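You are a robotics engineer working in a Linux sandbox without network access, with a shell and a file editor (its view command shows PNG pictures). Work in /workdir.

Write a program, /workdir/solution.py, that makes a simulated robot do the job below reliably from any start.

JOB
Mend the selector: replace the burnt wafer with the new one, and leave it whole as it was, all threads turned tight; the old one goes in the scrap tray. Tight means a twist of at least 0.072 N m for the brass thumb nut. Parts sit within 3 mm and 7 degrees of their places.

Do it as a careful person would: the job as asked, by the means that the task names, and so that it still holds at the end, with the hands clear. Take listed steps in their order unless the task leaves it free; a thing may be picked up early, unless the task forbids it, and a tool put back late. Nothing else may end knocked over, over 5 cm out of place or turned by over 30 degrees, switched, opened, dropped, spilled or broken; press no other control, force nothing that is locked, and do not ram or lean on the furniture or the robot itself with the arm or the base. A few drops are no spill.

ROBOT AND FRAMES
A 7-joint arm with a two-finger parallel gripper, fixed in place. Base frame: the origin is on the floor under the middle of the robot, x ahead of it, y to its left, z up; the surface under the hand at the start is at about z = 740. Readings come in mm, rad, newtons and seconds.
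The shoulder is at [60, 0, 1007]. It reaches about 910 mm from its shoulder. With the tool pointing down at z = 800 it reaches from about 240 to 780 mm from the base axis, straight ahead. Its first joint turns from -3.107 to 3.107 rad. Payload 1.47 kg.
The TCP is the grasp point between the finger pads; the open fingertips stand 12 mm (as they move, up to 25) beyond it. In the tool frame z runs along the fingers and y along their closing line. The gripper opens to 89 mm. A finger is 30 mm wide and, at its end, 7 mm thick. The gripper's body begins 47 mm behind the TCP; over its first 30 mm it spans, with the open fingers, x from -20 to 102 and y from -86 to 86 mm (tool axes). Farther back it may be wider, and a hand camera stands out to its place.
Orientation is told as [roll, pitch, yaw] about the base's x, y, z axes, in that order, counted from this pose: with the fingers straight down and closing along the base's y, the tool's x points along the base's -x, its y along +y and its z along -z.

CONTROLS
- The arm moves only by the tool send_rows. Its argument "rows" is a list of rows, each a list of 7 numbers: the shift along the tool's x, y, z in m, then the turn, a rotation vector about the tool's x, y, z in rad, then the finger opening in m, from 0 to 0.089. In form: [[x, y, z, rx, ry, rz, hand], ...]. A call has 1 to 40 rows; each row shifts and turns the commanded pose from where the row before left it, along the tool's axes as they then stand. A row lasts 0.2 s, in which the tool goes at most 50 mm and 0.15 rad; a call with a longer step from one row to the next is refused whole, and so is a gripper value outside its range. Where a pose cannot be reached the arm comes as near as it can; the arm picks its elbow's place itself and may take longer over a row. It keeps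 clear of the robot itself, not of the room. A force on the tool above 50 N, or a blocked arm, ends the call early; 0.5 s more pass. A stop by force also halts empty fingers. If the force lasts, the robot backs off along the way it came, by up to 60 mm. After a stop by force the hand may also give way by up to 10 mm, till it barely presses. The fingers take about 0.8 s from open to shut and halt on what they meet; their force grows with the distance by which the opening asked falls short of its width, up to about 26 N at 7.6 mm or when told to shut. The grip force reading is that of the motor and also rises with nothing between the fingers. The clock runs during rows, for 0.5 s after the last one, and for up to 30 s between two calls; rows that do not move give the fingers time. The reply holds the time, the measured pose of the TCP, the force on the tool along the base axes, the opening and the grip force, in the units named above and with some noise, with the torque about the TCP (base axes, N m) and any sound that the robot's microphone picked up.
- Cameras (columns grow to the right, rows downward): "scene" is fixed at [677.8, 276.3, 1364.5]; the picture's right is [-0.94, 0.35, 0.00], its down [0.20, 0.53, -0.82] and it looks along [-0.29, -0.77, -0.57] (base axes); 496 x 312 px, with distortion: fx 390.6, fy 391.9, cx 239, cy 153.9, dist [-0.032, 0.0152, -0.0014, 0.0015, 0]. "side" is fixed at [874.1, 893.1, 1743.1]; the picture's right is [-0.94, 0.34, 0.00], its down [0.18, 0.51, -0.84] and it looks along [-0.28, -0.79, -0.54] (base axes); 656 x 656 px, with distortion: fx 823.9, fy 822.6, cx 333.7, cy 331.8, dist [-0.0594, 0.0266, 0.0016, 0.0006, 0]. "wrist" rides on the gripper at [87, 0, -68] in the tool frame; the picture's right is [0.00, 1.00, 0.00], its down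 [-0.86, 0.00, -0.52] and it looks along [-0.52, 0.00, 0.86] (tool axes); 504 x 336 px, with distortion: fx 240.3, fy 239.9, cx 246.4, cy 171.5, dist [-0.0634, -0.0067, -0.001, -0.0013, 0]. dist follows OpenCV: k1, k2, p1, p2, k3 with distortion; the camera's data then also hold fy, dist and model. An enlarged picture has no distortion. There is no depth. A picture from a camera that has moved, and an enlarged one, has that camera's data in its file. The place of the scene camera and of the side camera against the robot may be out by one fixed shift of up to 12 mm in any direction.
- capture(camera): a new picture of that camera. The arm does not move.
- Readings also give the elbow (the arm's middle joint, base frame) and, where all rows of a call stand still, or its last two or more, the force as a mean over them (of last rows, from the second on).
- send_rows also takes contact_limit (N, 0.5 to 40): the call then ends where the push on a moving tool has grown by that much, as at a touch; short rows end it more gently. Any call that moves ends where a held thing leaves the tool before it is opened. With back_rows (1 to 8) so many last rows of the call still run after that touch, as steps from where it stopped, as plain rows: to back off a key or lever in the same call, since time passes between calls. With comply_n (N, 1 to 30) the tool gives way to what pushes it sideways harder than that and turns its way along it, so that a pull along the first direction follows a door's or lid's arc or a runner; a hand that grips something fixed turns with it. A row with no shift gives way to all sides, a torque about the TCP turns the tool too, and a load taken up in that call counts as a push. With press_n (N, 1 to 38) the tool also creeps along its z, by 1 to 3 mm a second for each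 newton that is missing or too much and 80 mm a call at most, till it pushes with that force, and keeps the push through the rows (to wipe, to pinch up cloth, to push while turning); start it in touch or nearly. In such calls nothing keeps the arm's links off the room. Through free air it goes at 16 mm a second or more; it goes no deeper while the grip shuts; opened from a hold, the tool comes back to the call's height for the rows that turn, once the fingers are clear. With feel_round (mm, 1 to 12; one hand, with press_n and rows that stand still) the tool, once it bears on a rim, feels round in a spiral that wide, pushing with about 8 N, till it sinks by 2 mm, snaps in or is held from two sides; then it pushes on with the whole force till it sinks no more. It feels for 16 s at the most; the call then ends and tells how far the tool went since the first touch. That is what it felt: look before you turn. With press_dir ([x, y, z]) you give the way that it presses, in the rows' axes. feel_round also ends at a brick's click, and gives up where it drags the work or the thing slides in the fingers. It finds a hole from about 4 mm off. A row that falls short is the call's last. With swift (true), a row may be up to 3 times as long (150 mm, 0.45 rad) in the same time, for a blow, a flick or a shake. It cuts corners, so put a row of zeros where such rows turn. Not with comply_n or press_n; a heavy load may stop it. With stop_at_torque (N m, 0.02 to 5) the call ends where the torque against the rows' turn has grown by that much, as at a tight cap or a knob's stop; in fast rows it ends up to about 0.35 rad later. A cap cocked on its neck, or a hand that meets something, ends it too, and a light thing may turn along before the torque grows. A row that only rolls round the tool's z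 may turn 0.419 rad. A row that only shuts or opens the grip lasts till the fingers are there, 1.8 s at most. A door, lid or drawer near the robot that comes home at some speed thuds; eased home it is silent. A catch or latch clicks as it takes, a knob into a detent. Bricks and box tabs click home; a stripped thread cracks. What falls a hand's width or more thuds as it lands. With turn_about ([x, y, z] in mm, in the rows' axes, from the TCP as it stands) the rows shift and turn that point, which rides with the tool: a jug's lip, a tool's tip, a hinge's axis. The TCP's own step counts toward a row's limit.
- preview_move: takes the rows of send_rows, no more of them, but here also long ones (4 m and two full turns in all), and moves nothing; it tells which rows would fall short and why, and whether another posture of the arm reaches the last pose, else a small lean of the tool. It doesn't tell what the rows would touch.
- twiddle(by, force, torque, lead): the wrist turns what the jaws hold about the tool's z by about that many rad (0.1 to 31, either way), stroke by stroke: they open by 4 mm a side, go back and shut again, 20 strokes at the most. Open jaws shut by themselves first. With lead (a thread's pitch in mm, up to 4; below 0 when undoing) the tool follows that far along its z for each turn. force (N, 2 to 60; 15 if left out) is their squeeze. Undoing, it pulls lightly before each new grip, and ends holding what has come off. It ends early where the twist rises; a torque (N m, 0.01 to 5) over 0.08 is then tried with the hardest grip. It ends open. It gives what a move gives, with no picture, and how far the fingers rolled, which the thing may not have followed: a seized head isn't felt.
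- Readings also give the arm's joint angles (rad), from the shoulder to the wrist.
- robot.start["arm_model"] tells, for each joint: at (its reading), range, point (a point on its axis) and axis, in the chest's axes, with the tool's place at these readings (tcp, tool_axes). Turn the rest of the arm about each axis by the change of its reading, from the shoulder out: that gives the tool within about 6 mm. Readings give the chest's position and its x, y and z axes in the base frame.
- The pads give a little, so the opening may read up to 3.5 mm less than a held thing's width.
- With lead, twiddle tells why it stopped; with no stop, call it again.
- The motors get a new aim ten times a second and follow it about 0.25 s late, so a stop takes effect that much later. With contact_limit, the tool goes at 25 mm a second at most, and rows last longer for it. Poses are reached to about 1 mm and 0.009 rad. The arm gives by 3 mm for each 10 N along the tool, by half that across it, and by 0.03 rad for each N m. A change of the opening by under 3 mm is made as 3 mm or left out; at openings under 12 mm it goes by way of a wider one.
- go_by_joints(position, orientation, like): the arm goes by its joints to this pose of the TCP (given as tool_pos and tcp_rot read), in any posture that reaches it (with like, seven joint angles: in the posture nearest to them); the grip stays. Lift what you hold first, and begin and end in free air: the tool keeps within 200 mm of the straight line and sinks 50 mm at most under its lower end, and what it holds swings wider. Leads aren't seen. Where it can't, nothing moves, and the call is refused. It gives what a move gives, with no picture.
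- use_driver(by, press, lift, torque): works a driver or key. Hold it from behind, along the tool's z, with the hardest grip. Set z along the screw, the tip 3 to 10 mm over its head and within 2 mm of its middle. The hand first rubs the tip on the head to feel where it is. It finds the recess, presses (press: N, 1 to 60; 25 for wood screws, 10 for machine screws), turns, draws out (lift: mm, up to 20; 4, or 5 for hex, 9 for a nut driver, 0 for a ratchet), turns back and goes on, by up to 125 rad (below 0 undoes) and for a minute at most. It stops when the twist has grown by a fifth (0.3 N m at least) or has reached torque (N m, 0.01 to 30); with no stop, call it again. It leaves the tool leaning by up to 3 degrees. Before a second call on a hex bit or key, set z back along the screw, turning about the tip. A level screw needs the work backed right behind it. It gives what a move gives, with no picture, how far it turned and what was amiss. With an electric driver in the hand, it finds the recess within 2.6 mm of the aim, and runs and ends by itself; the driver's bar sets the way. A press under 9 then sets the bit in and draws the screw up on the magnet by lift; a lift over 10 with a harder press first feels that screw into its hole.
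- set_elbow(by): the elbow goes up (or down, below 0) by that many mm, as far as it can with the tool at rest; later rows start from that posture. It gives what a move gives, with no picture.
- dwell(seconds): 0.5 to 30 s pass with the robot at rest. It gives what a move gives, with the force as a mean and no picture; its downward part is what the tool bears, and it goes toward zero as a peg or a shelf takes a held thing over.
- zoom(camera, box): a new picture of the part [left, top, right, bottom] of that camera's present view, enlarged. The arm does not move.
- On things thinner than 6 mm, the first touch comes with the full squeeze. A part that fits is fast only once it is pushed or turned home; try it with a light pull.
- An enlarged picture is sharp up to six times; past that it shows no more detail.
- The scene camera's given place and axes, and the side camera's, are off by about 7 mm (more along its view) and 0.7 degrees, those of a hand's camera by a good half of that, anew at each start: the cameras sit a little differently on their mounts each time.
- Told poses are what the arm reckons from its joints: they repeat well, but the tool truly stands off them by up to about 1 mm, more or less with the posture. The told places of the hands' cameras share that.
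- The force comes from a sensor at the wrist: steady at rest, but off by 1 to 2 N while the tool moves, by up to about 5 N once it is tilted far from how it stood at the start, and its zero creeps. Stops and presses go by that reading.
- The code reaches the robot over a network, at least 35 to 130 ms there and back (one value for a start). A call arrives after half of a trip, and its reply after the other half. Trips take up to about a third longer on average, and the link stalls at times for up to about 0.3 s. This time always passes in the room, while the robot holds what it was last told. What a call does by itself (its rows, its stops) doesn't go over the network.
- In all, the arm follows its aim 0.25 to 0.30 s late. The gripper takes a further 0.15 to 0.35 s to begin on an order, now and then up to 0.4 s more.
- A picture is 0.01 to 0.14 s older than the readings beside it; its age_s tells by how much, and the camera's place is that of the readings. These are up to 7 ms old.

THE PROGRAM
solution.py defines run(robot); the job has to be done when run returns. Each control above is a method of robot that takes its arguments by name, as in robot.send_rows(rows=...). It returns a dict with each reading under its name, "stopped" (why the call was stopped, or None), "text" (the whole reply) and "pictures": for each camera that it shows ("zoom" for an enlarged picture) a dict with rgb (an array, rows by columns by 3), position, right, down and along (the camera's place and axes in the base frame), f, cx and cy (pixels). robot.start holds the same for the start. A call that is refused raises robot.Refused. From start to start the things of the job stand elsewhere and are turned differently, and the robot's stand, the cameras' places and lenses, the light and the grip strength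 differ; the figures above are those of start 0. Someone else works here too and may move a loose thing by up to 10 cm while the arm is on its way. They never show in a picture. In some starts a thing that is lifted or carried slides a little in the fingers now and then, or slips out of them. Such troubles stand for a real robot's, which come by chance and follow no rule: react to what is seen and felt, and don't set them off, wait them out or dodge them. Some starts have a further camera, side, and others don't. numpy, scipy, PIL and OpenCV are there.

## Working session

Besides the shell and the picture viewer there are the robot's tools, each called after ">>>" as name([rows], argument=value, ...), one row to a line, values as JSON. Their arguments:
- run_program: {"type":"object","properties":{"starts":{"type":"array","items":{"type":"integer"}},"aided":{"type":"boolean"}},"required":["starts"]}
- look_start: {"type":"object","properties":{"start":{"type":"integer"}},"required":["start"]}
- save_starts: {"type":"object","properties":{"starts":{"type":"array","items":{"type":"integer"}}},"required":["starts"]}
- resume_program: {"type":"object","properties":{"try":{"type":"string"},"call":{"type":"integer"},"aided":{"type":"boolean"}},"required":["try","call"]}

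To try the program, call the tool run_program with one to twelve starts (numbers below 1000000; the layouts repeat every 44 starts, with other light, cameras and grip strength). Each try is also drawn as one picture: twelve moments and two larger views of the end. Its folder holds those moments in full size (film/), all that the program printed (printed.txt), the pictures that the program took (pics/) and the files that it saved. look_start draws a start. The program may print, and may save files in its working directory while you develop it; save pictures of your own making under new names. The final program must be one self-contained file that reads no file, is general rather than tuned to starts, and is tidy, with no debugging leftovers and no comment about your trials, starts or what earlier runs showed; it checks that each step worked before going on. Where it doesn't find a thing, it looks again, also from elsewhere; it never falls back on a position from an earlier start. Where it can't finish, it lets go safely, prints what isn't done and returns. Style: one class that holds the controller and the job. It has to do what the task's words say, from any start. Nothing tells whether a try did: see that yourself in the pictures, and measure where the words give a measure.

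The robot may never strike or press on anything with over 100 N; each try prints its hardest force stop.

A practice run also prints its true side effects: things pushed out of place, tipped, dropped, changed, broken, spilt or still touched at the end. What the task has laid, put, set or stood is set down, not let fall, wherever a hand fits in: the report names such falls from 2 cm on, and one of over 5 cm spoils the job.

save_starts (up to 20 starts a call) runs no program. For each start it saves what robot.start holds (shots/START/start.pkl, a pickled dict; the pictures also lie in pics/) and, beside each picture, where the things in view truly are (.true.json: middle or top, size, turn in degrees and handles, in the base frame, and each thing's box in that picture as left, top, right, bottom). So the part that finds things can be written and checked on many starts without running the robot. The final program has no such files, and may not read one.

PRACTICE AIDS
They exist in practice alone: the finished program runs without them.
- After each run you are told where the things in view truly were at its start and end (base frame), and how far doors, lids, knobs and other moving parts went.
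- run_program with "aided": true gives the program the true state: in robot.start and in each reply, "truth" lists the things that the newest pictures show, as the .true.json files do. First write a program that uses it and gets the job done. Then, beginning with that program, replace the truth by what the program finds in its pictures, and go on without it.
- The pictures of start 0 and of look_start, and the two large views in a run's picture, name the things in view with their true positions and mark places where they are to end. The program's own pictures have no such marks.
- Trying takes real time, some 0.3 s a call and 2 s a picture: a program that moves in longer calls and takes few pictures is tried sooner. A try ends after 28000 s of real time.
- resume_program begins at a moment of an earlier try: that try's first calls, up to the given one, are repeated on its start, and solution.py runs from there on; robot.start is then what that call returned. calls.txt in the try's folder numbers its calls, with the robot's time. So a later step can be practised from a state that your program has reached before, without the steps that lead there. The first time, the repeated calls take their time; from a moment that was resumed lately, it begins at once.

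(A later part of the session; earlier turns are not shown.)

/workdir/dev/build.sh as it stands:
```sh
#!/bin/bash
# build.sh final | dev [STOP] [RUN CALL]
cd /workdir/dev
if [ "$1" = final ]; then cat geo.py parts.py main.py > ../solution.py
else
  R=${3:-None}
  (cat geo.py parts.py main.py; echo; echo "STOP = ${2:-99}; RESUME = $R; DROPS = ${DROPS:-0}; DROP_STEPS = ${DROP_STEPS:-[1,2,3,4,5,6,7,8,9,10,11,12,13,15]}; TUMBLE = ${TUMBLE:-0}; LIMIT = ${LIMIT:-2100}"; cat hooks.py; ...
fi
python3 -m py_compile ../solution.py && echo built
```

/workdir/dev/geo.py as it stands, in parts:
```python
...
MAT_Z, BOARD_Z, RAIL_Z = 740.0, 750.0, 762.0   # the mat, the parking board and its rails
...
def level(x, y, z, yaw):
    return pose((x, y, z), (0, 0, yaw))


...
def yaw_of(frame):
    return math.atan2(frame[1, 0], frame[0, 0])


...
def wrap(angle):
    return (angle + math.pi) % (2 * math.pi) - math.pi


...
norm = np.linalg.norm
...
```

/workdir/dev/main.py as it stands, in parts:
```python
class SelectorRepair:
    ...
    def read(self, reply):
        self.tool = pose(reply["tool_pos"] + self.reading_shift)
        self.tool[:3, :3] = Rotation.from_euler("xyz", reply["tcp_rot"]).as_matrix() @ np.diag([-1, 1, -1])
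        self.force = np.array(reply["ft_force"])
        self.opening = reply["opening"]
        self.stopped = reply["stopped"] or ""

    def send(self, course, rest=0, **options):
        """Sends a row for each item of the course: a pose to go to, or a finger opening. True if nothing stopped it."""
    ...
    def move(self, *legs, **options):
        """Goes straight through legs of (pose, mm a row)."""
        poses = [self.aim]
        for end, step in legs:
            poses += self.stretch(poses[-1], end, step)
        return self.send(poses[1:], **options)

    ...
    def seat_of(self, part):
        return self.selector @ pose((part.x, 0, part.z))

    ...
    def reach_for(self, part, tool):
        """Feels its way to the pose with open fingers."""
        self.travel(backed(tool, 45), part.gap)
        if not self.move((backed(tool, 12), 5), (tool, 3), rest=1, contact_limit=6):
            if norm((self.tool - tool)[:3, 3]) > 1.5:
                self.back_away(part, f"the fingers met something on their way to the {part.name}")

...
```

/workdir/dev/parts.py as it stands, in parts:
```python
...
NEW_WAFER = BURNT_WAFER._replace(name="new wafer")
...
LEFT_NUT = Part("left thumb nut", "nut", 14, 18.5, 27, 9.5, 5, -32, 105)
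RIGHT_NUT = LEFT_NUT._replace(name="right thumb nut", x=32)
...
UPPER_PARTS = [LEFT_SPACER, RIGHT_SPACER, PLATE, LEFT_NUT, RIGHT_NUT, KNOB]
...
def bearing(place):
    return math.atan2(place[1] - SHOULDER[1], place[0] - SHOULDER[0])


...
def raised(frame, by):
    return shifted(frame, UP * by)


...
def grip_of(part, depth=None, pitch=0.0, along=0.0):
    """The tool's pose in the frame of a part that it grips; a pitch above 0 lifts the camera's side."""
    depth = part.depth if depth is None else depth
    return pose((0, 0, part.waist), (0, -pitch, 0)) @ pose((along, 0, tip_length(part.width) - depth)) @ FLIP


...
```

```bash
cd /workdir; for r in runs/00[4-9]_start0 runs/01[0-3]_start0; do echo == $r $(wc -l < $r/printed.txt) $(grep -c twiddle $r/calls.txt); done; grep -l "screw_on" runs/*/log.txt runs/*/printed.txt; f=$(grep -l "screw_on" runs/*/log.txt | head -1); grep -A1 "screw_on\|tighten" $f | cut -c1-420 | head -70
```

```text
== runs/004_start0 21 0
== runs/005_start0 7 0
== runs/006_start0 62 0
== runs/007_start0 101 0
== runs/008_start0 27 0
== runs/009_start0 67 3
== runs/010_start0 36 6
== runs/011_start0 38 7
== runs/012_start0 21 0
== runs/013_start0 18 0
runs/018_start19/log.txt
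runs/021_start10/log.txt
runs/021_start25/log.txt
runs/022_start101/log.txt
runs/022_start103/log.txt
runs/022_start104/log.txt
runs/022_start105/log.txt
runs/022_start107/log.txt
runs/022_start108/log.txt
runs/022_start110/log.txt
runs/022_start111/log.txt
runs/026_start118/log.txt
runs/026_start119/log.txt
runs/026_start120/log.txt
runs/026_start122/log.txt
runs/026_start127/log.txt
186 t420 screw_on<install (-32.49 0.22 139.10 | -0.3 0.2 -111.5) F-0.1,0.2,-0.3  Mz0.010 o26.8/0 j7 -1.93 
187 t421 screw_on<install (-32.14 0.01 139.10 | -0.1 0.1 -111.6) F0.3,-0.3,2.0  Mz0.020 o18.7/28 j7 -1.93 
188 t425 screw_on<install (-32.63 -0.06 138.50 | 0.0 0.3 -50.1) F-1.5,-1.9,2.9 m2.8 Mz0.020 o18.7/28 j7 2.88 
189 t426 screw_on<install (-32.56 -0.13 138.50 | 0.0 0.3 -50.0) F-2.0,2.8,-4.9 m-5.0 Mz0.020 o18.7/28 j7 2.88 
190 t430 screw_on<install (-31.85 0.29 138.80 | -0.2 0.1 -111.7) F0.2,0.1,-0.4  Mz0.010 o26.8/0 j7 -1.92 
191 t432 screw_on<install (-32.00 -0.13 138.70 | -0.2 0.1 -111.7) F0.4,-0.6,2.2  Mz0.020 o18.7/28 j7 -1.92 
192 t436 screw_on<install (-32.56 -0.13 138.00 | -0.1 0.3 -50.0) F-0.8,-0.8,2.7 m2.8 Mz0.020 o18.7/28 j7 2.88 
193 t440 screw_on<install (-32.06 1.07 138.10 | -0.4 0.1 -111.4) F0.0,0.3,0.0  Mz0.020 o26.8/0 j7 -1.93 
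194 t442 screw_on<install (-31.85 0.15 137.90 | -0.3 0.0 -112.0) F0.4,-0.5,2.1  Mz0.010 o18.7/28 j7 -1.92 
195 t446 screw_on<install (-32.70 0.29 137.40 | -0.1 0.3 -50.0) F-1.3,-2.3,3.3 m3.3 Mz0.020 o18.7/28 j7 2.89 
196 t450 screw_on<install (-32.06 0.93 137.80 | 0.0 0.0 -111.5) F-0.2,0.2,0.2  Mz0.010 o26.8/0 j7 -1.92 
197 t451 screw_on<install (-31.71 0.72 137.30 | -0.1 0.0 -111.5) F0.2,-0.5,2.2  Mz0.010 o18.7/28 j7 -1.92 
198 t455 screw_on<install (-32.84 0.29 136.50 | 0.0 0.4 -50.0) F-2.0,1.6,2.2 m2.6 Mz-0.010 o18.7/28 j7 2.89 
199 t459 screw_on<install (-31.85 0.43 136.80 | -0.4 0.0 -111.4) F-0.1,-0.1,0.2  Mz0.010 o26.8/0 j7 -1.92 
200 t460 screw_on<install (-32.07 0.36 136.80 | 0.1 -0.2 -111.5) F1.1,-1.1,3.8  Mz0.010 o18.7/28 j7 -1.92 
201 t465 screw_on<install (-32.70 0.15 136.30 | -0.2 0.3 -49.9) F-1.3,-1.7,3.2 m2.9 Mz0.010 o18.7/28 j7 2.89 
202 t469 screw_on<install (-32.28 0.43 135.80 | -0.3 0.1 -111.7) F0.1,-0.0,0.0  Mz0.010 o26.8/0 j7 -1.92 
203 t470 screw_on<install (-32.00 0.29 135.80 | -0.2 0.1 -111.9) F0.6,-0.4,2.4  Mz0.030 o18.7/28 j7 -1.91 
204 t474 screw_on<install (-32.91 0.36 135.00 | -0.1 -0.1 -49.6) F-1.6,-1.8,0.4 m0.8 Mz0.000 o18.7/28 j7 2.90 
205 t478 screw_on<install (-32.07 0.36 135.50 | -0.3 0.1 -111.6) F-0.1,-0.1,0.2  Mz0.020 o26.8/0 j7 -1.92 
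206 t480 screw_on<install (-32.07 -0.06 134.50 | -0.3 0.1 -111.7) F0.1,-0.1,2.3  Mz0.030 o18.7/28 j7 -1.91 
207 t488 screw_on<install (-32.56 -0.27 133.90 | -0.1 0.3 -49.4) F-0.7,0.0,-0.1 m0.0 Mz0.000 o18.7/28 j7 2.89 
208 t492 screw_on<install (-32.42 0.29 134.30 | 0.0 0.1 -111.6) F0.1,0.2,-0.2  Mz0.010 o26.8/0 j7 -1.91 
209 t494 screw_on<install (-32.00 0.43 134.30 | -0.1 0.1 -111.5) F-0.0,-0.4,2.1  Mz0.010 o18.7/28 j7 -1.92 
210 t497 screw_on<install (-31.50 -0.20 134.30 | 0.1 0.1 177.8) F0.4,0.6,0.6  Mz-0.020 o18.7/28 j7 -0.74 row 9: the torque grew by the amount asked; the commanded pose i
211 t498 screw_on<install (-31.50 -0.20 134.30 | 0.1 0.1 177.9) F0.0,0.0,-0.2 m0.2 Mz0.000 o18.7/28 j7 -0.74 
212 t499 screw_on<install (-31.43 -0.27 134.30 | 0.1 0.1 175.6) F0.1,0.2,-0.1 m0.1 Mz0.030 o18.7/27 j7 -0.70 
213 t501 screw_on<install (-31.43 -0.27 134.30 | 0.1 0.1 173.5) F-0.1,-0.1,0.2 m0.2 Mz0.030 o18.7/28 j7 -0.67 
214 t502 screw_on<install (-31.50 -0.34 134.30 | 0.1 0.1 171.1) F-0.1,-0.2,0.0 m0.1 Mz0.030 o18.7/28 j7 -0.63 
215 t504 screw_on<install (-31.50 -0.34 134.30 | 0.1 0.0 168.9) F0.1,-0.5,0.1 m0.1 Mz0.040 o18.7/28 j7 -0.59 
216 t505 screw_on<install (-31.50 -0.34 134.30 | 0.2 0.0 166.7) F-0.1,-0.1,0.1 m0.1 Mz0.040 o18.7/28 j7 -0.56 
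217 t507 screw_on<install (-31.50 -0.34 134.30 | 0.2 0.0 164.4) F-0.0,-0.1,0.2 m0.1 Mz0.030 o18.7/28 j7 -0.52 
218 t508 grip<screw_on<install (-31.50 -0.34 134.30 | 0.2 0.0 164.4) F-0.2,-0.1,0.0 m-0.0 Mz0.010 o26.8/0 j7 -0.52 
219 t513 move<travel<check_selector (-9.93 -0.17 169.50 | -0.1 0.2 0.1) F0.2,-0.1,-0.1  Mz0.010 o26.8/0 j7 2.02 
--
233 t541 screw_on<install (32.35 -0.26 138.50 | 0.0 -0.2 -118.4) F0.0,0.0,0.0  Mz0.010 o26.8/0 j7 -1.94 
234 t542 screw_on<install (31.86 -0.04 138.60 | 0.0 -0.2 -118.5) F-0.1,-0.6,2.1  Mz0.020 o18.5/28 j7 -1.94 
235 t546 screw_on<install (31.57 -0.18 138.10 | -0.1 0.2 -56.6) F-0.6,0.4,0.1 m0.8 Mz-0.010 o18.5/28 j7 2.83 
236 t547 screw_on<install (31.57 -0.18 138.10 | -0.1 0.2 -56.5) F-0.9,4.0,-7.7 m-7.3 Mz0.010 o18.5/28 j7 2.83 
237 t551 screw_on<install (32.49 -0.26 138.60 | -0.3 0.0 -118.4) F0.1,-0.0,0.1  Mz0.010 o26.8/0 j7 -1.94 
238 t553 screw_on<install (31.78 -0.68 138.50 | -0.2 -0.1 -118.5) F1.0,-1.6,3.7  Mz0.000 o18.5/28 j7 -1.94 
239 t557 screw_on<install (31.71 -0.61 138.00 | 0.2 0.2 -56.7) F0.1,-0.2,2.7 m2.7 Mz0.010 o18.5/27 j7 2.83 
240 t561 screw_on<install (32.07 0.31 138.10 | -0.3 -0.1 -118.4) F0.1,-0.1,-0.2  Mz0.000 o26.8/0 j7 -1.94 
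241 t562 screw_on<install (32.07 -0.11 137.90 | -0.3 -0.1 -118.5) F0.8,-1.4,3.8  Mz0.020 o18.5/28 j7 -1.94 
242 t566 screw_on<install (31.36 -0.11 137.20 | -0.1 0.3 -56.5) F-2.5,1.3,1.5 m1.6 Mz-0.010 o18.5/28 j7 2.82 
243 t570 screw_on<install (31.79 0.03 136.90 | -0.2 0.0 -118.3) F0.2,0.2,-0.1  Mz-0.010 o26.8/0 j7 -1.94 
244 t572 screw_on<install (31.86 -0.18 136.70 | -0.2 -0.1 -118.4) F0.5,-0.8,2.2  Mz-0.010 o18.5/28 j7 -1.94 
245 t576 screw_on<install (31.43 -0.18 135.60 | -0.1 0.2 -56.3) F-0.1,0.1,0.0 m0.4 Mz-0.010 o18.5/28 j7 2.83 
246 t580 screw_on<install (32.56 -0.33 136.70 | -0.2 0.2 -118.2) F0.4,-0.3,-0.4  Mz0.000 o26.8/0 j7 -1.94 
247 t581 screw_on<install (32.14 0.24 136.40 | 0.0 0.1 -118.3) F0.1,-0.0,2.3  Mz0.010 o18.7/28 j7 -1.94 
248 t585 screw_on<install (31.29 0.24 135.50 | -0.2 0.2 -56.8) F-1.8,2.1,2.2 m2.1 Mz0.020 o18.5/28 j7 2.84 
249 t589 screw_on<install (32.07 -0.40 135.30 | -0.3 0.1 -118.4) F0.0,0.0,-0.1  Mz0.010 o26.8/0 j7 -1.93 
250 t591 screw_on<install (32.14 -0.04 135.10 | 0.1 -0.2 -118.4) F0.2,-0.5,2.2  Mz0.010 o18.7/28 j7 -1.94 
251 t594 screw_on<install (31.43 -0.18 134.30 | -0.1 0.2 -56.8) F-0.6,-0.8,2.7 m2.5 Mz0.020 o18.5/28 j7 2.84 
252 t598 screw_on<install (32.00 0.24 135.20 | -0.3 -0.1 -118.5) F0.2,-0.4,-0.2  Mz0.010 o26.8/0 j7 -1.94 
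253 t600 screw_on<install (32.00 0.10 135.20 | -0.2 -0.1 -118.6) F1.2,-1.6,3.3  Mz0.020 o18.7/28 j7 -1.93 
254 t608 screw_on<install (31.43 -0.18 134.40 | 0.0 0.3 -56.4) F-2.2,1.3,1.9 m1.9 Mz0.010 o18.5/28 j7 2.82 
255 t612 screw_on<install (32.63 -0.68 134.40 | -0.3 0.0 -118.1) F0.8,-0.1,-0.3  Mz0.000 o26.8/0 j7 -1.94 
256 t614 screw_on<install (31.93 0.31 134.30 | 0.1 -0.2 -118.2) F0.4,-1.2,3.7  Mz0.020 o18.7/28 j7 -1.94 
257 t616 screw_on<install (32.56 -0.61 133.80 | 0.1 -0.3 169.8) F-0.5,-0.5,0.2  Mz0.010 o18.5/29 j7 -0.75 row 10: the torque grew by the amount asked; the commanded pose 
258 t618 screw_on<install (32.56 -0.61 133.80 | 0.1 -0.3 169.8) F0.1,0.4,-0.2 m-0.1 Mz0.010 o18.5/28 j7 -0.75 
259 t619 screw_on<install (32.56 -0.61 133.80 | 0.1 -0.3 167.8) F0.2,0.1,-0.1 m-0.2 Mz0.020 o18.5/28 j7 -0.72 
260 t620 screw_on<install (32.56 -0.75 133.80 | 0.1 -0.3 165.5) F0.1,-0.0,-0.2 m-0.2 Mz0.020 o18.5/28 j7 -0.69 
261 t622 screw_on<install (32.56 -0.75 133.80 | 0.1 -0.3 163.2) F0.2,-0.5,-0.2 m-0.2 Mz0.030 o18.5/28 j7 -0.65 
262 t623 screw_on<install (32.56 -0.75 133.80 | 0.1 -0.3 161.1) F-0.0,-0.1,-0.2 m-0.0 Mz0.040 o18.5/28 j7 -0.62 
263 t625 screw_on<install (32.49 -0.82 133.80 | 0.1 -0.3 158.4) F0.3,-0.0,-0.1 m0.0 Mz0.040 o18.5/28 j7 -0.57 
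264 t626 screw_on<install (32.49 -0.82 133.80 | 0.1 -0.3 156.4) F0.3,-0.3,-0.2 m-0.2 Mz0.040 o18.5/28 j7 -0.54 
265 t628 grip<screw_on<install (32.49 -0.82 133.80 | 0.1 -0.3 156.4) F0.0,0.1,-0.3 m-0.3 Mz0.010 o26.8/0 j7 -0.54 
266 t633 move<travel<check_selector (-10.07 0.53 169.90 | -0.1 0.0 0.2) F0.3,-0.3,-0.5  Mz0.000 o26.8/0 j7 1.97 
```

```bash
cd /workdir; echo 009; cut -c1-420 runs/009_start0/printed.txt | tail -45; echo 010; cut -c1-520 runs/010_start0/printed.txt; echo 011; cut -c1-520 runs/011_start0/printed.txt
```

```text
009
ft_force: [0.5, -0.1, 0.0]
mean force: [0.53, -0.06, 0.06]
moment: [0.01, 0.07, 0.0]
opening: 28.9
grip_force: 0.0
joint angles: [-1.154, 0.684, 0.49, 1.414, -0.337, 1.117, -2.971]
elbow: [172.1, -191.9, 1205.0]
chest position: [0.1, -0.0, 1007.1]
chest axes: [[1.0, 0.0, 0.0], [0.0, 1.0, 0.0], [0.0, 0.0, 1.0]]
fingers rolled: -17.279
strokes: 6
    brass thumb nut [500.0, -455.0, 854.0] 135.0 0
    brass thumb nut [455.0, -500.0, 852.0] -135.0 0
clock: 171.8
tool_pos: [499.8, -454.6, 879.5]
tcp_rot: [0.011, -0.014, -0.958]
ft_force: [0.0, 0.0, 0.2]
mean force: [0.07, -0.08, 0.13]
moment: [0.0, 0.0, -0.01]
opening: 28.9
grip_force: 0.0
joint angles: [-1.028, 0.642, 0.305, 1.426, -0.195, 1.087, -2.876]
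elbow: [185.0, -176.9, 1212.1]
chest position: [0.1, -0.0, 1007.1]
chest axes: [[1.0, 0.0, 0.0], [0.0, 1.0, 0.0], [0.0, 0.0, 1.0]]
fingers rolled: -15.533
strokes: 6
    brass thumb nut [500.0, -455.0, 856.0] -55.0 0
    brass thumb nut [455.0, -500.0, 852.0] -135.0 0
clock: 202.6
tool_pos: [500.0, -454.2, 885.5]
tcp_rot: [0.01, -0.009, -0.962]
ft_force: [0.8, 0.1, -0.4]
moment: [-0.02, 0.13, -0.01]
opening: 18.5
grip_force: 26.0
joint angles: [-1.011, 0.637, 0.284, 1.412, -0.178, 1.108, -2.882]
elbow: [187.0, -173.9, 1212.0]
chest position: [0.1, -0.0, 1007.1]
chest axes: [[1.0, 0.0, 0.0], [0.0, 1.0, 0.0], [0.0, 0.0, 1.0]]
fingers rolled: -6.283
strokes: 3
stopped: it has come off its thread and is still held
    brass thumb nut [500.0, -454.0, 862.0] -55.0 1
    brass thumb nut [455.0, -500.0, 852.0] -135.0 0
010
unw t 212.2 p [499.8, -455.0, 929.3] r [-0.002, 0.0, 0.785] F [0.2, -0.1, 0.0] M [0.0, 0.04, -0.01] op 18.5 25.5 stop None
[-0.468, 0.648, -0.489, 1.314, 0.304, 1.251, 1.389]
set t 218.1 p [392.9, -322.6, 764.4] r [-0.002, 0.0, 0.787] F [0.4, 0.0, 0.5] M [-0.02, 0.04, 0.0] op 0.0 21.4 stop stopped in row 10: the force on the tool changed by as much as was asked; the commanded pose now lies on the row's line, as far along as the tool got
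nut t 227.6 p [455.3, -499.6, 876.0] r [-0.002, 0.0, 0.787] F [0.3, -0.3, 0.0] M [0.04, 0.06, 0.0] op 29.9 0.0 stop None
['chest axes: [[1.0, 0.0, 0.0], [0.0, 1.0, 0.0], [0.0, 0.0, 1.0]]', 'fingers rolled: -16.93', 'strokes: 6']
 t 293.0 p [454.8, -500.3, 878.6] r [0.0, 0.003, -1.133] F [0.6, 0.2, 0.3] M [-0.04, 0.09, 0.0] op 28.9 0.0 stop None
['chest axes: [[1.0, 0.0, 0.0], [0.0, 1.0, 0.0], [0.0, 0.0, 1.0]]', 'fingers rolled: -15.708', 'strokes: 6']
 t 366.4 p [455.1, -500.0, 880.9] r [-0.014, -0.005, -1.134] F [-0.1, 0.0, 0.0] M [-0.02, -0.01, 0.0] op 28.9 0.1 stop None
['fingers rolled: -6.283', 'strokes: 3', 'stopped: it has come off its thread and is still held']
 t 396.8 p [454.7, -499.3, 886.0] r [-0.009, -0.009, -1.133] F [0.2, 0.1, 0.0] M [-0.02, 0.04, 0.01] op 18.5 25.7 stop it has come off its thread and is still held
set t 412.7 p [322.0, -393.2, 771.2] r [-0.003, 0.002, 0.787] F [0.2, 0.0, 0.4] M [-0.01, 0.06, 0.01] op 18.5 26.1 stop stopped in row 7: the force on the tool changed by as much as was asked; the commanded pose now lies on the row's line, as far along as the tool got
    brass thumb nut [417.0, -356.0, 747.0] 45.0 0
    brass thumb nut [322.0, -393.0, 747.0] 45.0 0
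down t 423.4 p [477.5, -477.3, 858.7] r [-0.002, 0.004, 0.786] F [0.2, 0.0, 0.1] M [-0.01, 0.02, 0.0] op 66.8 0.0 stop None
grip t 425.1 p [477.6, -477.3, 859.0] r [-0.004, 0.004, 0.786] F [0.2, 0.0, 0.1] M [-0.01, 0.04, 0.0] op 52.0 25.8 stop None
lift t 427.8 p [477.8, -477.8, 884.0] r [-0.004, 0.004, 0.786] F [0.3, 0.1, -0.4] M [-0.02, 0.05, 0.0] op 52.0 25.7 stop None
    scale plate [477.0, -477.0, 913.0] -135.0 0
set t 435.9 p [317.9, -602.1, 781.4] r [-0.002, 0.003, 0.787] F [0.6, -0.2, 0.6] M [-0.01, 0.09, 0.01] op 52.0 25.7 stop stopped in row 8: the force on the tool changed by as much as was asked; the commanded pose now lies on the row's line, as far along as the tool got
    scale plate [317.0, -602.0, 764.0] -135.0 0
down t 446.7 p [500.0, -454.9, 852.2] r [-0.002, 0.003, 0.782] F [0.1, -0.2, 0.4] M [0.02, 0.02, 0.01] op 26.5 0.1 stop None
grip t 448.1 p [500.0, -455.0, 852.3] r [-0.002, 0.003, 0.782] F [0.1, 0.0, 0.4] M [-0.01, 0.02, 0.01] op 12.0 26.2 stop None
lift t 451.4 p [500.3, -454.8, 887.1] r [-0.004, 0.003, 0.784] F [0.2, -0.1, -0.1] M [0.0, 0.04, -0.01] op 12.0 26.3 stop None
set t 458.3 p [343.3, -273.1, 770.8] r [-0.003, 0.004, 0.782] F [0.4, -0.1, 0.5] M [0.01, 0.06, 0.01] op 12.0 26.1 stop stopped in row 8: the force on the tool changed by as much as was asked; the commanded pose now lies on the row's line, as far along as the tool got
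down t 468.1 p [455.3, -500.0, 852.5] r [-0.002, 0.003, 0.782] F [0.3, -0.2, 0.2] M [0.01, 0.05, 0.0] op 26.5 0.0 stop None
grip t 469.5 p [455.3, -500.0, 852.6] r [-0.003, 0.003, 0.782] F [0.3, -0.1, 0.4] M [-0.01, 0.04, 0.01] op 12.0 25.4 stop None
lift t 472.6 p [454.9, -499.8, 888.1] r [-0.003, 0.003, 0.782] F [-0.1, 0.1, 0.1] M [-0.02, -0.02, -0.01] op 12.0 25.9 stop None
set t 479.4 p [272.3, -343.0, 771.1] r [-0.002, 0.003, 0.782] F [0.2, -0.1, 0.7] M [0.01, 0.06, 0.01] op 12.0 25.5 stop stopped in row 8: the force on the tool changed by as much as was asked; the commanded pose now lies on the row's line, as far along as the tool got
    switch spacer [500.0, -455.0, 783.0] -135.0 0
    switch spacer [500.0, -455.0, 807.0] -135.0 0
    switch spacer [343.0, -273.0, 749.0] -135.0 0
    switch spacer [272.0, -343.0, 749.0] -135.0 0
down t 489.2 p [477.1, -477.7, 834.5] r [-0.002, 0.003, 0.782] F [0.4, -0.2, 0.2] M [0.02, 0.08, 0.01] op 66.3 0.1 stop None
grip t 491.1 p [477.1, -477.8, 834.7] r [-0.002, 0.003, 0.782] F [0.3, -0.1, 0.3] M [0.0, 0.05, 0.01] op 49.9 25.6 stop None
lift t 495.3 p [477.4, -477.3, 884.2] r [-0.002, 0.003, 0.782] F [0.1, 0.0, -0.1] M [-0.02, 0.02, 0.0] op 49.9 25.7 stop None
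set t 501.4 p [658.8, -368.6, 783.7] r [-0.002, 0.002, 0.783] F [0.5, 0.3, 0.3] M [-0.07, 0.07, 0.01] op 49.9 25.2 stop stopped in row 3: the force on the tool changed by as much as was asked; the commanded pose now lies on the row's line, as far along as the tool got
    burnt wafer [660.0, -368.0, 758.0] -134.0 16
011
grip t 345.1 p [268.9, -550.7, 780.7] r [0.0, -0.003, 0.771] F [0.7, 0.1, 0.4] M [-0.03, 0.09, 0.01] op 49.9 25.3 stop None
lift t 346.5 p [269.3, -550.8, 790.1] r [0.0, -0.003, 0.771] F [0.5, -0.4, -0.4] M [0.04, 0.08, 0.0] op 49.9 25.5 stop None
above t 350.9 p [478.1, -476.6, 886.8] r [0.0, -0.002, 0.789] F [0.5, -0.3, 0.1] M [0.03, 0.08, 0.01] op 49.9 25.8 stop None
insert t 353.0 p [477.4, -477.0, 877.4] r [0.0, -0.002, 0.787] F [0.1, 0.1, 0.8] M [-0.03, 0.07, 0.0] op 49.9 26.6 stop stopped in row 8: the force on the tool changed by as much as was asked; the commanded pose now lies on the row's line, as far along as the tool got
    new wafer [477.0, -477.0, 857.0] -135.0 10
down t 361.6 p [342.3, -272.0, 770.8] r [0.0, -0.002, 0.787] F [0.1, -0.1, 0.2] M [0.0, 0.02, 0.01] op 26.0 0.2 stop None
grip t 362.9 p [342.3, -272.0, 770.9] r [0.0, -0.002, 0.787] F [0.0, -0.1, -0.1] M [-0.01, 0.01, 0.01] op 0.0 20.0 stop None
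lift t 363.9 p [342.1, -272.0, 776.0] r [0.0, -0.002, 0.787] F [0.3, 0.1, 0.2] M [-0.04, 0.05, 0.0] op 0.0 19.4 stop None
above t 369.5 p [500.3, -452.3, 880.3] r [-0.001, 0.0, 0.787] F [0.6, -0.1, 2.4] M [-0.02, 0.09, 0.01] op 0.0 20.1 stop None
insert t 370.7 p [500.3, -452.3, 880.4] r [0.0, -0.002, 0.787] F [0.7, 0.3, 1.0] M [-0.01, 0.09, 0.01] op 0.0 20.1 stop stopped in row 3: the force on the tool changed by as much as was asked; the commanded pose now lies on the row's line, as far along as the tool got
    switch spacer [500.0, -455.0, 783.0] -135.0 0
    switch spacer [500.0, -455.0, 807.0] -135.0 0
    switch spacer [500.0, -455.0, 831.0] -135.0 0
down t 379.8 p [271.7, -343.6, 771.6] r [0.0, -0.002, 0.787] F [0.1, 0.0, 0.3] M [-0.01, 0.02, 0.01] op 26.0 0.0 stop None
grip t 381.1 p [271.7, -343.7, 771.6] r [0.0, -0.002, 0.787] F [0.3, 0.0, 0.1] M [-0.02, 0.04, 0.01] op 0.0 21.6 stop None
lift t 382.1 p [271.4, -343.6, 775.9] r [0.0, 0.0, 0.787] F [0.4, 0.3, 0.1] M [-0.04, 0.06, 0.0] op 0.0 21.2 stop None
above t 387.0 p [455.3, -500.1, 889.1] r [-0.007, 0.0, 0.787] F [1.0, 1.7, 13.0] M [0.05, 0.07, 0.01] op 0.0 20.9 stop None
insert t 388.2 p [454.9, -500.1, 889.2] r [-0.007, 0.0, 0.787] F [0.3, 0.0, 1.1] M [0.0, 0.11, 0.0] op 0.0 20.8 stop stopped in row 3: the force on the tool changed by as much as was asked; the commanded pose now lies on the row's line, as far along as the tool got
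    switch spacer [500.0, -455.0, 783.0] -135.0 0
    switch spacer [455.0, -500.0, 783.0] -135.0 0
    switch spacer [500.0, -455.0, 807.0] -135.0 0
    switch spacer [455.0, -500.0, 807.0] -135.0 0
    switch spacer [500.0, -455.0, 831.0] -135.0 0
down t 397.0 p [318.2, -601.6, 779.9] r [0.002, -0.002, 0.789] F [0.7, 0.2, -0.2] M [-0.04, 0.1, 0.0] op 68.4 0.0 stop None
grip t 398.8 p [318.2, -601.6, 779.9] r [0.002, -0.002, 0.789] F [0.7, 0.1, -0.1] M [-0.02, 0.11, 0.0] op 0.0 15.2 stop None
lift t 399.8 p [318.0, -601.3, 784.1] r [0.002, -0.002, 0.787] F [0.0, -0.2, 0.0] M [0.01, 0.0, -0.01] op 0.0 15.5 stop None
above t 404.2 p [478.0, -476.8, 887.5] r [0.0, 0.0, 0.789] F [1.2, 0.7, 4.4] M [-0.04, 0.08, 0.01] op 0.0 20.0 stop None
insert t 405.4 p [478.0, -476.7, 887.6] r [0.0, 0.002, 0.789] F [0.4, 0.4, 1.0] M [0.0, 0.06, 0.01] op 0.0 20.4 stop stopped in row 3: the force on the tool changed by as much as was asked; the commanded pose now lies on the row's line, as far along as the tool got
    scale plate [477.0, -477.0, 842.0] -135.0 0
down t 413.8 p [322.0, -392.5, 769.7] r [0.0, 0.002, 0.787] F [0.2, 0.1, 0.5] M [-0.02, 0.03, 0.01] op 29.6 0.0 stop None
grip t 415.2 p [322.0, -392.5, 769.7] r [0.0, 0.002, 0.787] F [0.2, 0.0, 0.6] M [-0.01, 0.04, 0.01] op 0.0 21.1 stop None
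lift t 416.2 p [321.9, -392.3, 775.0] r [-0.002, 0.002, 0.787] F [0.3, -0.1, 0.0] M [0.01, 0.04, 0.01] op 0.0 21.3 stop None
above t 421.0 p [454.2, -499.3, 889.2] r [0.0, 0.002, 0.787] F [0.1, -0.1, 1.2] M [-0.01, 0.08, 0.0] op 0.0 19.8 stop None
insert t 422.3 p [454.3, -499.3, 889.3] r [0.0, 0.004, 0.787] F [0.3, -0.2, 0.3] M [0.01, 0.08, 0.01] op 0.0 19.7 stop stopped in row 3: the force on the tool changed by as much as was asked; the commanded pose now lies on the row's line, as far along as the tool got
['fingers rolled: 1.745', 'strokes: 2', 'stopped: the grip shut on nothing']
 t 443.2 p [453.7, -499.3, 890.5] r [-0.003, -0.003, 2.18] F [0.0, -0.1, 0.2] M [0.01, -0.01, 0.01] op 0.0 20.9 stop the grip shut on nothing
    brass thumb nut [393.0, -323.0, 747.0] 45.0 0
    brass thumb nut [455.0, -500.0, 852.0] -135.0 0
```

```bash
cd /workdir; for f in runs/021_start10/log.txt runs/022_start101/log.txt runs/026_start118/log.txt; do echo == $f; grep -B3 -A1 " tighten" $f | cut -c1-420 | head -24; done
```

```text
== runs/021_start10/log.txt
== runs/022_start101/log.txt
216 t466 screw_on<install (-31.74 0.42 134.45 | -0.2 0.1 -117.5) F0.0,-0.1,-0.1  Mz0.020 o26.7/0 j7 -2.43 
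217 t468 screw_on<install (-31.88 0.28 134.35 | -0.1 0.1 -117.5) F-0.1,-0.1,0.2  Mz0.020 o18.8/28 j7 -2.43 
218 t470 screw_on<install (-31.95 -0.64 134.05 | -0.1 -0.1 156.0) F0.2,-0.1,0.8  Mz0.010 o18.3/27 j7 -1.01 row 6: the torque grew by the amount asked; the commanded pose i
219 t482 tighten<screw_on<install (-32.09 -0.64 134.05 | -0.2 -0.1 139.0) F0.1,-0.4,-0.2 m-0.0 Mz0.010 o28.7/0 j7 -0.74 t the wrist rose to the torque asked for
      TEXT fingers rolled: 0.035 | strokes: 2
--
258 t578 screw_on<install (32.39 0.15 134.26 | -0.2 0.0 -122.4) F0.2,-0.1,-0.3  Mz0.010 o26.7/0 j7 -2.49 
259 t580 screw_on<install (31.96 0.01 134.46 | -0.3 0.0 -122.5) F0.1,-0.5,1.8  Mz0.020 o18.8/28 j7 -2.49 
260 t581 screw_on<install (32.04 -0.20 134.26 | -0.2 -0.2 143.3) F0.4,0.1,0.8  Mz0.020 o18.3/28 j7 -0.93 row 6: the torque grew by the amount asked; the commanded pose i
261 t593 tighten<screw_on<install (32.18 -0.20 134.26 | -0.2 -0.2 133.7) F0.4,-0.2,-0.2 m-0.1 Mz0.000 o28.7/0 j7 -0.77 t the wrist rose to the torque asked for
      TEXT fingers rolled: 0.035 | strokes: 2
--
TIGHT True -0.7010379357907368
267 t607 move<travel<reach_for (-31.89 -0.29 152.46 | 0.0 -0.3 0.2) F0.5,-0.2,-0.3  Mz-0.010 o26.7/0 j7 1.52 
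268 t609 move<reach_for<install (-31.46 -0.15 135.16 | 0.1 -0.2 0.2) F0.1,-0.3,-0.2  Mz0.000 o26.7/0 j7 1.52 
269 t621 tighten<install (-31.67 -0.22 136.26 | 0.1 -0.3 -12.4) F0.2,-0.1,-0.3 m-0.2 Mz-0.010 o28.7/0 j7 1.73 t the wrist rose to the torque asked for
      TEXT fingers rolled: 0.035 | strokes: 2
== runs/026_start118/log.txt
301 t612 screw_on<install<persist (-32.13 -0.39 134.46 | 0.2 0.2 -122.1) F0.2,-0.2,-0.6  Mz0.010 o26.9/0 j7 -2.31 
302 t613 screw_on<install<persist (-32.27 -0.25 134.66 | 0.1 0.2 -122.1) F0.1,-1.0,1.9  Mz0.010 o18.7/27 j7 -2.31 
303 t615 screw_on<install<persist (-31.35 -0.18 134.26 | 0.1 0.1 155.4) F1.7,-0.4,0.8  Mz-0.070 o18.4/27 j7 -0.98 row 5: the torque grew by the amount asked; the commanded pose i
304 t626 tighten<screw_on<install (-31.49 -0.18 134.16 | 0.1 0.1 150.6) F0.3,-0.3,-0.1 m-0.2 Mz0.010 o28.9/0 j7 -0.90 t the wrist rose to the torque asked for
      TEXT fingers rolled: 0.017 | strokes: 2
--
347 t726 screw_on<install<persist (31.80 -0.29 134.19 | -0.1 0.1 -129.0) F0.1,-0.1,-0.5  Mz0.010 o26.9/0 j7 -2.38 
348 t727 screw_on<install<persist (32.51 0.56 134.39 | -0.2 0.2 -129.0) F-0.2,-0.9,2.0  Mz0.010 o18.7/27 j7 -2.38 
349 t729 screw_on<install<persist (32.23 -0.15 133.99 | -0.1 0.1 149.8) F0.2,1.8,0.0  Mz0.020 o18.7/27 j7 -1.05 row 5: the torque grew by the amount asked; the commanded pose i
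350 t742 tighten<screw_on<install (32.30 -0.08 133.49 | -0.2 0.2 174.4) F0.4,-0.4,-0.1 m-0.2 Mz0.000 o28.9/0 j7 -1.47 t the wrist rose to the torque asked for
      TEXT fingers rolled: 0.471 | strokes: 2
--
    361 FIT check_selector<go_over_seat<retighten selector (0.40 0.05 0.00 | 0.0 0.0 0.0) q0.84 hand [ 41.39   0.18 169.49] [-0.06  0.1   0.  ]
362 t761 move<travel<reach_for (-31.69 -0.26 179.50 | 0.1 -0.1 -0.1) F0.3,-0.1,-0.2  Mz-0.020 o26.5/0 j7 1.57 
363 t764 move<reach_for<retighten (-31.69 0.31 134.70 | -0.0 -0.1 -0.1) F0.4,-0.2,-0.1  Mz-0.010 o26.5/0 j7 1.57 
364 t776 tighten<retighten<persist (-31.41 0.03 134.90 | 0.0 0.0 -1.7) F0.5,-0.1,-0.2 m-0.2 Mz-0.010 o28.9/0 j7 1.59 t the wrist rose to the torque asked for
      TEXT fingers rolled: 0.017 | strokes: 2
```

```bash
cd /workdir/dev; cat > measure.py <<'EOF'


class Wrap:
    def __init__(s, r):
        s._r = r; s.Refused = r.Refused
        s.shot = r.capture(camera='wrist')
        s.start = {**r.start, 'pictures': s.shot['pictures']}
    def __getattr__(s, n): return getattr(s._r, n)
def run(robot):
    w = Wrap(robot); job = SelectorRepair(w)
    job.reading_shift = np.zeros(3); job.read(robot.start); job.aim = job.tool
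    ts = w.shot.get('truth', []) + robot.start.get('truth', [])
    t = next(t for t in ts if t['name'] == 'scale plate')
    job.selector = level(*t['centre'][:2], MAT_Z, math.radians(t['yaw'])); job.stack = [NEW_WAFER] + UPPER_PARTS
    if job.tool[2, 3] > 1000:
        a = bearing(job.selector[:3, 3])
        job.read(robot.go_by_joints(position=[*job.selector[:2, 3], 1000.0], like=[a, 0.2, 0, 1.5, 0, 1.4, 1.57], orientation=[0.0, 0.0, wrap(yaw_of(job.selector) + math.pi)]))
        job.aim = job.tool
    for nut, sign, thrs in ((RIGHT_NUT, 1, (0.072, 0.1, 0.14, 0.2)), (LEFT_NUT, -1, (0.072, 0.072))):
        base = job.seat_of(nut) @ grip_of(nut) @ level(0, 0, 0, -0.1 * sign)
        job.reach_for(nut, base)
        def yaw():
            return [t['yaw'] for t in robot.capture(camera='wrist')['truth'] if t['name'] == 'brass thumb nut' and norm(np.array(t['centre'][:2]) - job.seat_of(nut)[:2, 3]) < 6]
        print(nut.name, 'before', yaw())
        for thr in thrs:
            job.send([0]); y0 = yaw_of(job.tool)
            job.send([base @ level(0, 0, 0, sign * 0.025 * k) for k in range(1, 13)], stop_at_torque=thr)
            st = job.stopped; y1 = yaw_of(job.tool)
            job.send([nut.gap, base])
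            print(nut.name, sign, 'thr', thr, 'hand %.1f' % np.degrees(wrap(y1 - y0)), 'nut', yaw(), st[:60])
        job.move((raised(job.aim, 30), 15))
EOF
cat geo.py parts.py main.py measure.py > ../solution.py; python3 -m py_compile ../solution.py
```

```text
(no output)
```

>>> run_program(starts=[136], aided=true)

```text
start 136: the program ran to its end; ended at 48 s after 34 calls; force stops 0; side effects: none; picture: runs/034_start136/film.png
truly, at the start (base frame, mm): switch spacer middle [384.0, -571.0, 783.0], turned -135.0 degrees; switch spacer middle [429.0, -525.0, 807.0], turned -135.0 degrees; switch spacer middle [384.0, -571.0, 807.0], turned -135.0 degrees; green wafer middle [407.0, -548.0, 795.0], turned -135.0 degrees; new wafer middle [199.0, -601.0, 765.0], turned -151.0 degrees; scale plate middle [407.0, -548.0, 842.0], turned -135.0 degrees; brass thumb nut middle [429.0, -525.0, 852.0], turned -135.0 degrees; brass thumb nut middle [384.0, -571.0, 852.0], turned -135.0 degrees; selector knob middle [407.0, -548.0, 858.0], turned -135.0 degrees; burnt wafer middle [407.0, -548.0, 819.0], turned -135.0 degrees; scrap top [585.0, -386.0, 744.0], turned -124.0 degrees; scrap tray middle [585.0, -386.0, 752.0], turned -124.0 degrees; selector base middle [407.0, -548.0, 800.0], turned -135.0 degrees
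truly, at the end (base frame, mm): switch spacer middle [384.0, -571.0, 783.0], turned -135.0 degrees; switch spacer middle [429.0, -525.0, 807.0], turned -135.0 degrees; switch spacer middle [384.0, -571.0, 807.0], turned -135.0 degrees; green wafer middle [407.0, -548.0, 795.0], turned -135.0 degrees; new wafer middle [199.0, -601.0, 765.0], turned -151.0 degrees; scale plate middle [407.0, -548.0, 842.0], turned -135.0 degrees; brass thumb nut middle [429.0, -525.0, 852.0], turned -118.0 degrees; brass thumb nut middle [384.0, -571.0, 852.0], turned -166.0 degrees; selector knob middle [407.0, -548.0, 858.0], turned -135.0 degrees; burnt wafer middle [407.0, -548.0, 819.0], turned -135.0 degrees; scrap top [585.0, -386.0, 744.0], turned -124.0 degrees; selector base middle [407.0, -548.0, 800.0], turned -135.0 degrees; scrap tray middle [585.0, -386.0, 752.0], turned -124.0 degrees; parking board middle [248.0, -688.0, 751.0], turned -151.0 degrees; selector leaflet middle [628.0, -763.0, 873.0], turned -132.0 degrees
right thumb nut before [-135.0]
right thumb nut 1 thr 0.072 hand -5.3 nut [-140.0] stopped in row 5: the torque grew by the amount asked; the c
right thumb nut 1 thr 0.1 hand -7.2 nut [-147.0] stopped in row 6: the torque grew by the amount asked; the c
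right thumb nut 1 thr 0.14 hand -8.9 nut [-156.0] stopped in row 7: the torque grew by the amount asked; the c
right thumb nut 1 thr 0.2 hand -10.1 nut [-166.0] stopped in row 8: the torque grew by the amount asked; the c
left thumb nut before [-135.0]
left thumb nut -1 thr 0.072 hand 0.7 nut [-135.0] stopped in row 2: the torque grew by the amount asked; the c
left thumb nut -1 thr 0.072 hand 17.1 nut [-118.0]
```

```bash
cat /workdir/runs/034*/printed.txt
```

```text
right thumb nut before [-135.0]
right thumb nut 1 thr 0.072 hand -5.3 nut [-140.0] stopped in row 5: the torque grew by the amount asked; the c
right thumb nut 1 thr 0.1 hand -7.2 nut [-147.0] stopped in row 6: the torque grew by the amount asked; the c
right thumb nut 1 thr 0.14 hand -8.9 nut [-156.0] stopped in row 7: the torque grew by the amount asked; the c
right thumb nut 1 thr 0.2 hand -10.1 nut [-166.0] stopped in row 8: the torque grew by the amount asked; the c
left thumb nut before [-135.0]
left thumb nut -1 thr 0.072 hand 0.7 nut [-135.0] stopped in row 2: the torque grew by the amount asked; the c
left thumb nut -1 thr 0.072 hand 17.1 nut [-118.0] 
```

>>> resume_program(try="032_start136", call=405, aided=true)

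```text
start 136: the program ran to its end; ended at 920 s after 33 calls; force stops 0; side effects: none; picture: runs/035_start136/film.png
truly, at the start (base frame, mm): switch spacer middle [384.0, -571.0, 783.0], turned -135.0 degrees; switch spacer middle [429.0, -525.0, 807.0], turned -135.0 degrees; switch spacer middle [384.0, -571.0, 807.0], turned -135.0 degrees; green wafer middle [407.0, -548.0, 795.0], turned -135.0 degrees; new wafer middle [199.0, -601.0, 765.0], turned -151.0 degrees; scale plate middle [407.0, -548.0, 842.0], turned -135.0 degrees; brass thumb nut middle [429.0, -525.0, 852.0], turned -135.0 degrees; brass thumb nut middle [384.0, -571.0, 852.0], turned -135.0 degrees; selector knob middle [407.0, -548.0, 858.0], turned -135.0 degrees; burnt wafer middle [407.0, -548.0, 819.0], turned -135.0 degrees; scrap top [585.0, -386.0, 744.0], turned -124.0 degrees; scrap tray middle [585.0, -386.0, 752.0], turned -124.0 degrees; selector base middle [407.0, -548.0, 800.0], turned -135.0 degrees
truly, at the end (base frame, mm): switch spacer middle [384.0, -571.0, 783.0], turned -135.0 degrees; switch spacer middle [429.0, -525.0, 807.0], turned -135.0 degrees; switch spacer middle [384.0, -571.0, 807.0], turned -135.0 degrees; green wafer middle [407.0, -548.0, 795.0], turned -135.0 degrees; new wafer middle [407.0, -549.0, 819.0], turned -135.0 degrees; scale plate middle [407.0, -549.0, 842.0], turned -135.0 degrees; brass thumb nut middle [429.0, -525.0, 852.0], turned -170.0 degrees; brass thumb nut middle [384.0, -571.0, 852.0], turned -25.0 degrees; selector knob middle [407.0, -548.0, 858.0], turned -135.0 degrees; burnt wafer middle [586.0, -387.0, 747.0], turned -135.0 degrees; scrap top [585.0, -386.0, 744.0], turned -124.0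 degrees; selector base middle [407.0, -548.0, 800.0], turned -135.0 degrees; scrap tray middle [585.0, -386.0, 752.0], turned -124.0 degrees; parking board middle [248.0, -688.0, 751.0], turned -151.0 degrees; selector leaflet middle [628.0, -763.0, 873.0], turned -132.0 degrees
right thumb nut before [-21.0]
right thumb nut 1 thr 0.072 hand -0.3 nut [-20.0] stopped in row 2: the torque grew by the amount asked; the c
right thumb nut 1 thr 0.1 hand -8.7 nut [-20.0] stopped in row 7: the torque grew by the amount asked; the c
right thumb nut 1 thr 0.14 hand -11.5 nut [-21.0] stopped in row 9: the torque grew by the amount asked; the c
right thumb nut 1 thr 0.2 hand -16.9 nut [-25.0] 
left thumb nut before [-170.0]
left thumb nut -1 thr 0.072 hand 0.6 nut [-170.0] stopped in row 2: the torque grew by the amount asked; the c
left thumb nut -1 thr 0.072 hand 0.3 nut [-170.0] stopped in row 2: the torque grew by the amount asked; the c
```

```bash
cd /workdir/dev; ./build.sh final; cat /workdir/runs/035*/printed.txt
```

```text
built
right thumb nut before [-21.0]
right thumb nut 1 thr 0.072 hand -0.3 nut [-20.0] stopped in row 2: the torque grew by the amount asked; the c
right thumb nut 1 thr 0.1 hand -8.7 nut [-20.0] stopped in row 7: the torque grew by the amount asked; the c
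right thumb nut 1 thr 0.14 hand -11.5 nut [-21.0] stopped in row 9: the torque grew by the amount asked; the c
right thumb nut 1 thr 0.2 hand -16.9 nut [-25.0] 
left thumb nut before [-170.0]
left thumb nut -1 thr 0.072 hand 0.6 nut [-170.0] stopped in row 2: the torque grew by the amount asked; the c
left thumb nut -1 thr 0.072 hand 0.3 nut [-170.0] stopped in row 2: the torque grew by the amount asked; the c
```

```bash
cd /workdir; cmp solution.py dev/old/solution_batch032.py && echo same; cat dev/geo.py | head -150; python3 -m pyflakes solution.py 2>&1 | head; awk 'length > 120' solution.py | wc -l; grep -n -i "start [0-9]\|trial\|debug\|open(\|pickle\|truth" solution.py
```

```text
same
"""Mends the selector: takes the stack apart, swaps the burnt wafer for the new one and builds it up again.

Things are found by fitting their edges in pictures of the hand's camera, and set down by touch.
Lengths are in mm, angles in rad, forces in N.
"""
import math
from collections import namedtuple
from contextlib import suppress
from itertools import islice, product

import cv2
import numpy as np
from scipy.spatial.transform import Rotation

MAT_Z, BOARD_Z, RAIL_Z = 740.0, 750.0, 762.0   # the mat, the parking board and its rails
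UP = np.array([0.0, 0.0, 1.0])
FLIP = np.diag([1.0, -1.0, -1.0, 1.0])


# ---------------------------------------------------------------- poses (4 x 4, mm)

def pose(place=(0, 0, 0), turn=(0, 0, 0)):
    """A pose from a place and a rotation vector."""
    result = np.eye(4)
    result[:3, :3] = Rotation.from_rotvec(turn).as_matrix()
    result[:3, 3] = place
    return result


def level(x, y, z, yaw):
    return pose((x, y, z), (0, 0, yaw))


def shifted(frame, by):
    """The pose moved along the base's axes."""
    return pose(by) @ frame


def yaw_of(frame):
    return math.atan2(frame[1, 0], frame[0, 0])


def tilt_of(frame):
    return math.acos(np.clip(frame[2, 2], -1, 1))


def turn_of(frame):
    return Rotation.from_matrix(frame[:3, :3]).as_rotvec()


def carried(frame, points):
    return points @ frame[:3, :3].T + frame[:3, 3]


def wrap(angle):
    return (angle + math.pi) % (2 * math.pi) - math.pi


inverse = np.linalg.inv
norm = np.linalg.norm


# ---------------------------------------------------------------- shapes

def circle(radius, x=0.0, y=0.0):
    angles = np.linspace(0, 2 * math.pi, 32, endpoint=False)
    return np.stack([x + radius * np.cos(angles), y + radius * np.sin(angles)], 1)


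def box(width, depth, x=0.0, y=0.0, corner=0.0):
    points = []
    for quarter, (sx, sy) in enumerate(((1, 1), (-1, 1), (-1, -1), (1, -1))):
        for angle in (quarter + np.linspace(0, 1, 4 if corner else 1)) * math.pi / 2:
            points.append((x + sx * (width / 2 - corner) + corner * math.cos(angle),
                           y + sy * (depth / 2 - corner) + corner * math.sin(angle)))
    return np.array(points)


def line(outline, z, spacing=2.0):
    """A closed flat outline, as points and tangents."""
    points, tangents = [], []
    for a, b in zip(outline, np.roll(outline, -1, 0)):
        count = max(1, round(norm(b - a) / spacing))
        for share in (np.arange(count) + 0.5) / count:
            points.append([*(a + share * (b - a)), z])
            tangents.append([*((b - a) / norm(b - a)), 0.0])
    return {"edges": [np.hstack([points, tangents])]}


def block(outline, bottom, top):
    """A convex prism that hides what lies behind it, as half spaces."""
    sides = np.roll(outline, -1, 0) - outline
    normals = np.stack([sides[:, 1], -sides[:, 0]], 1) / norm(sides, axis=1)[:, None]
    walls = np.column_stack([normals, np.zeros(len(normals)), -(normals * outline).sum(1)])
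    return {"solids": [np.vstack([walls, [0, 0, 1, -top], [0, 0, -1, bottom]])]}


def prism(outline, bottom, top):
    return shape(block(outline, bottom, top), line(outline, top), line(outline, bottom, 4.0))


def drum(radius, bottom, top, x=0.0, y=0.0):
    return shape(prism(circle(radius, x, y), bottom, top), {"drums": [(x, y, radius, bottom, top)]})


def shape(*pieces):
    return {key: [item for piece in pieces for item in piece.get(key, [])]
            for key in ("edges", "solids", "drums")}


def placed(piece, x, y, z):
    """The shape moved within its frame."""
    by = np.array([x, y, z], float)
    return {"edges": [edges + [*by, 0, 0, 0] for edges in piece["edges"]],
            "solids": solids_at(piece, pose(by)),
            "drums": [(a + x, b + y, r, low + z, high + z) for a, b, r, low, high in piece["drums"]]}


def solids_at(piece, frame):
    return [planes @ inverse(frame) for planes in piece["solids"]]


def hidden(points, eye, solids):
    """Which points the solids hide from the eye."""
    result = np.zeros(len(points), bool)
    for planes in solids:
        near = planes[:, :3] @ eye + planes[:, 3] + 0.2
        slope = points @ planes[:, :3].T + planes[:, 3] + 0.2 - near
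        cut = -near / np.where(abs(slope) < 1e-9, 1e-9, slope)
        enter = np.where(slope < 0, cut, 0).max(1)
        leave = np.where(slope >= 0, cut, 1).min(1)
        result |= enter < np.minimum(leave, 1)
    return result


# ---------------------------------------------------------------- pictures

def project(view, points):
    local = carried(inverse(view["pose"]), np.asarray(points, float))
    depth = np.maximum(local[..., 2], 1.0)
    x, y = local[..., 0] / depth, local[..., 1] / depth
    if "dist" in view:
        k1, k2, p1, p2, k3 = view["dist"]
        r2 = np.minimum(x * x + y * y, 2.5)
        gain = 1 + r2 * (k1 + r2 * (k2 + r2 * k3))
        x, y = (x * gain + 2 * p1 * x * y + p2 * (r2 + 2 * x * x),
                y * gain + p1 * (r2 + 2 * y * y) + 2 * p2 * x * y)
    return np.stack([view["cx"] + view["f"] * x, view["cy"] + view.get("fy", view["f"]) * y], -1)


python3.13: No module named pyflakes
0
```

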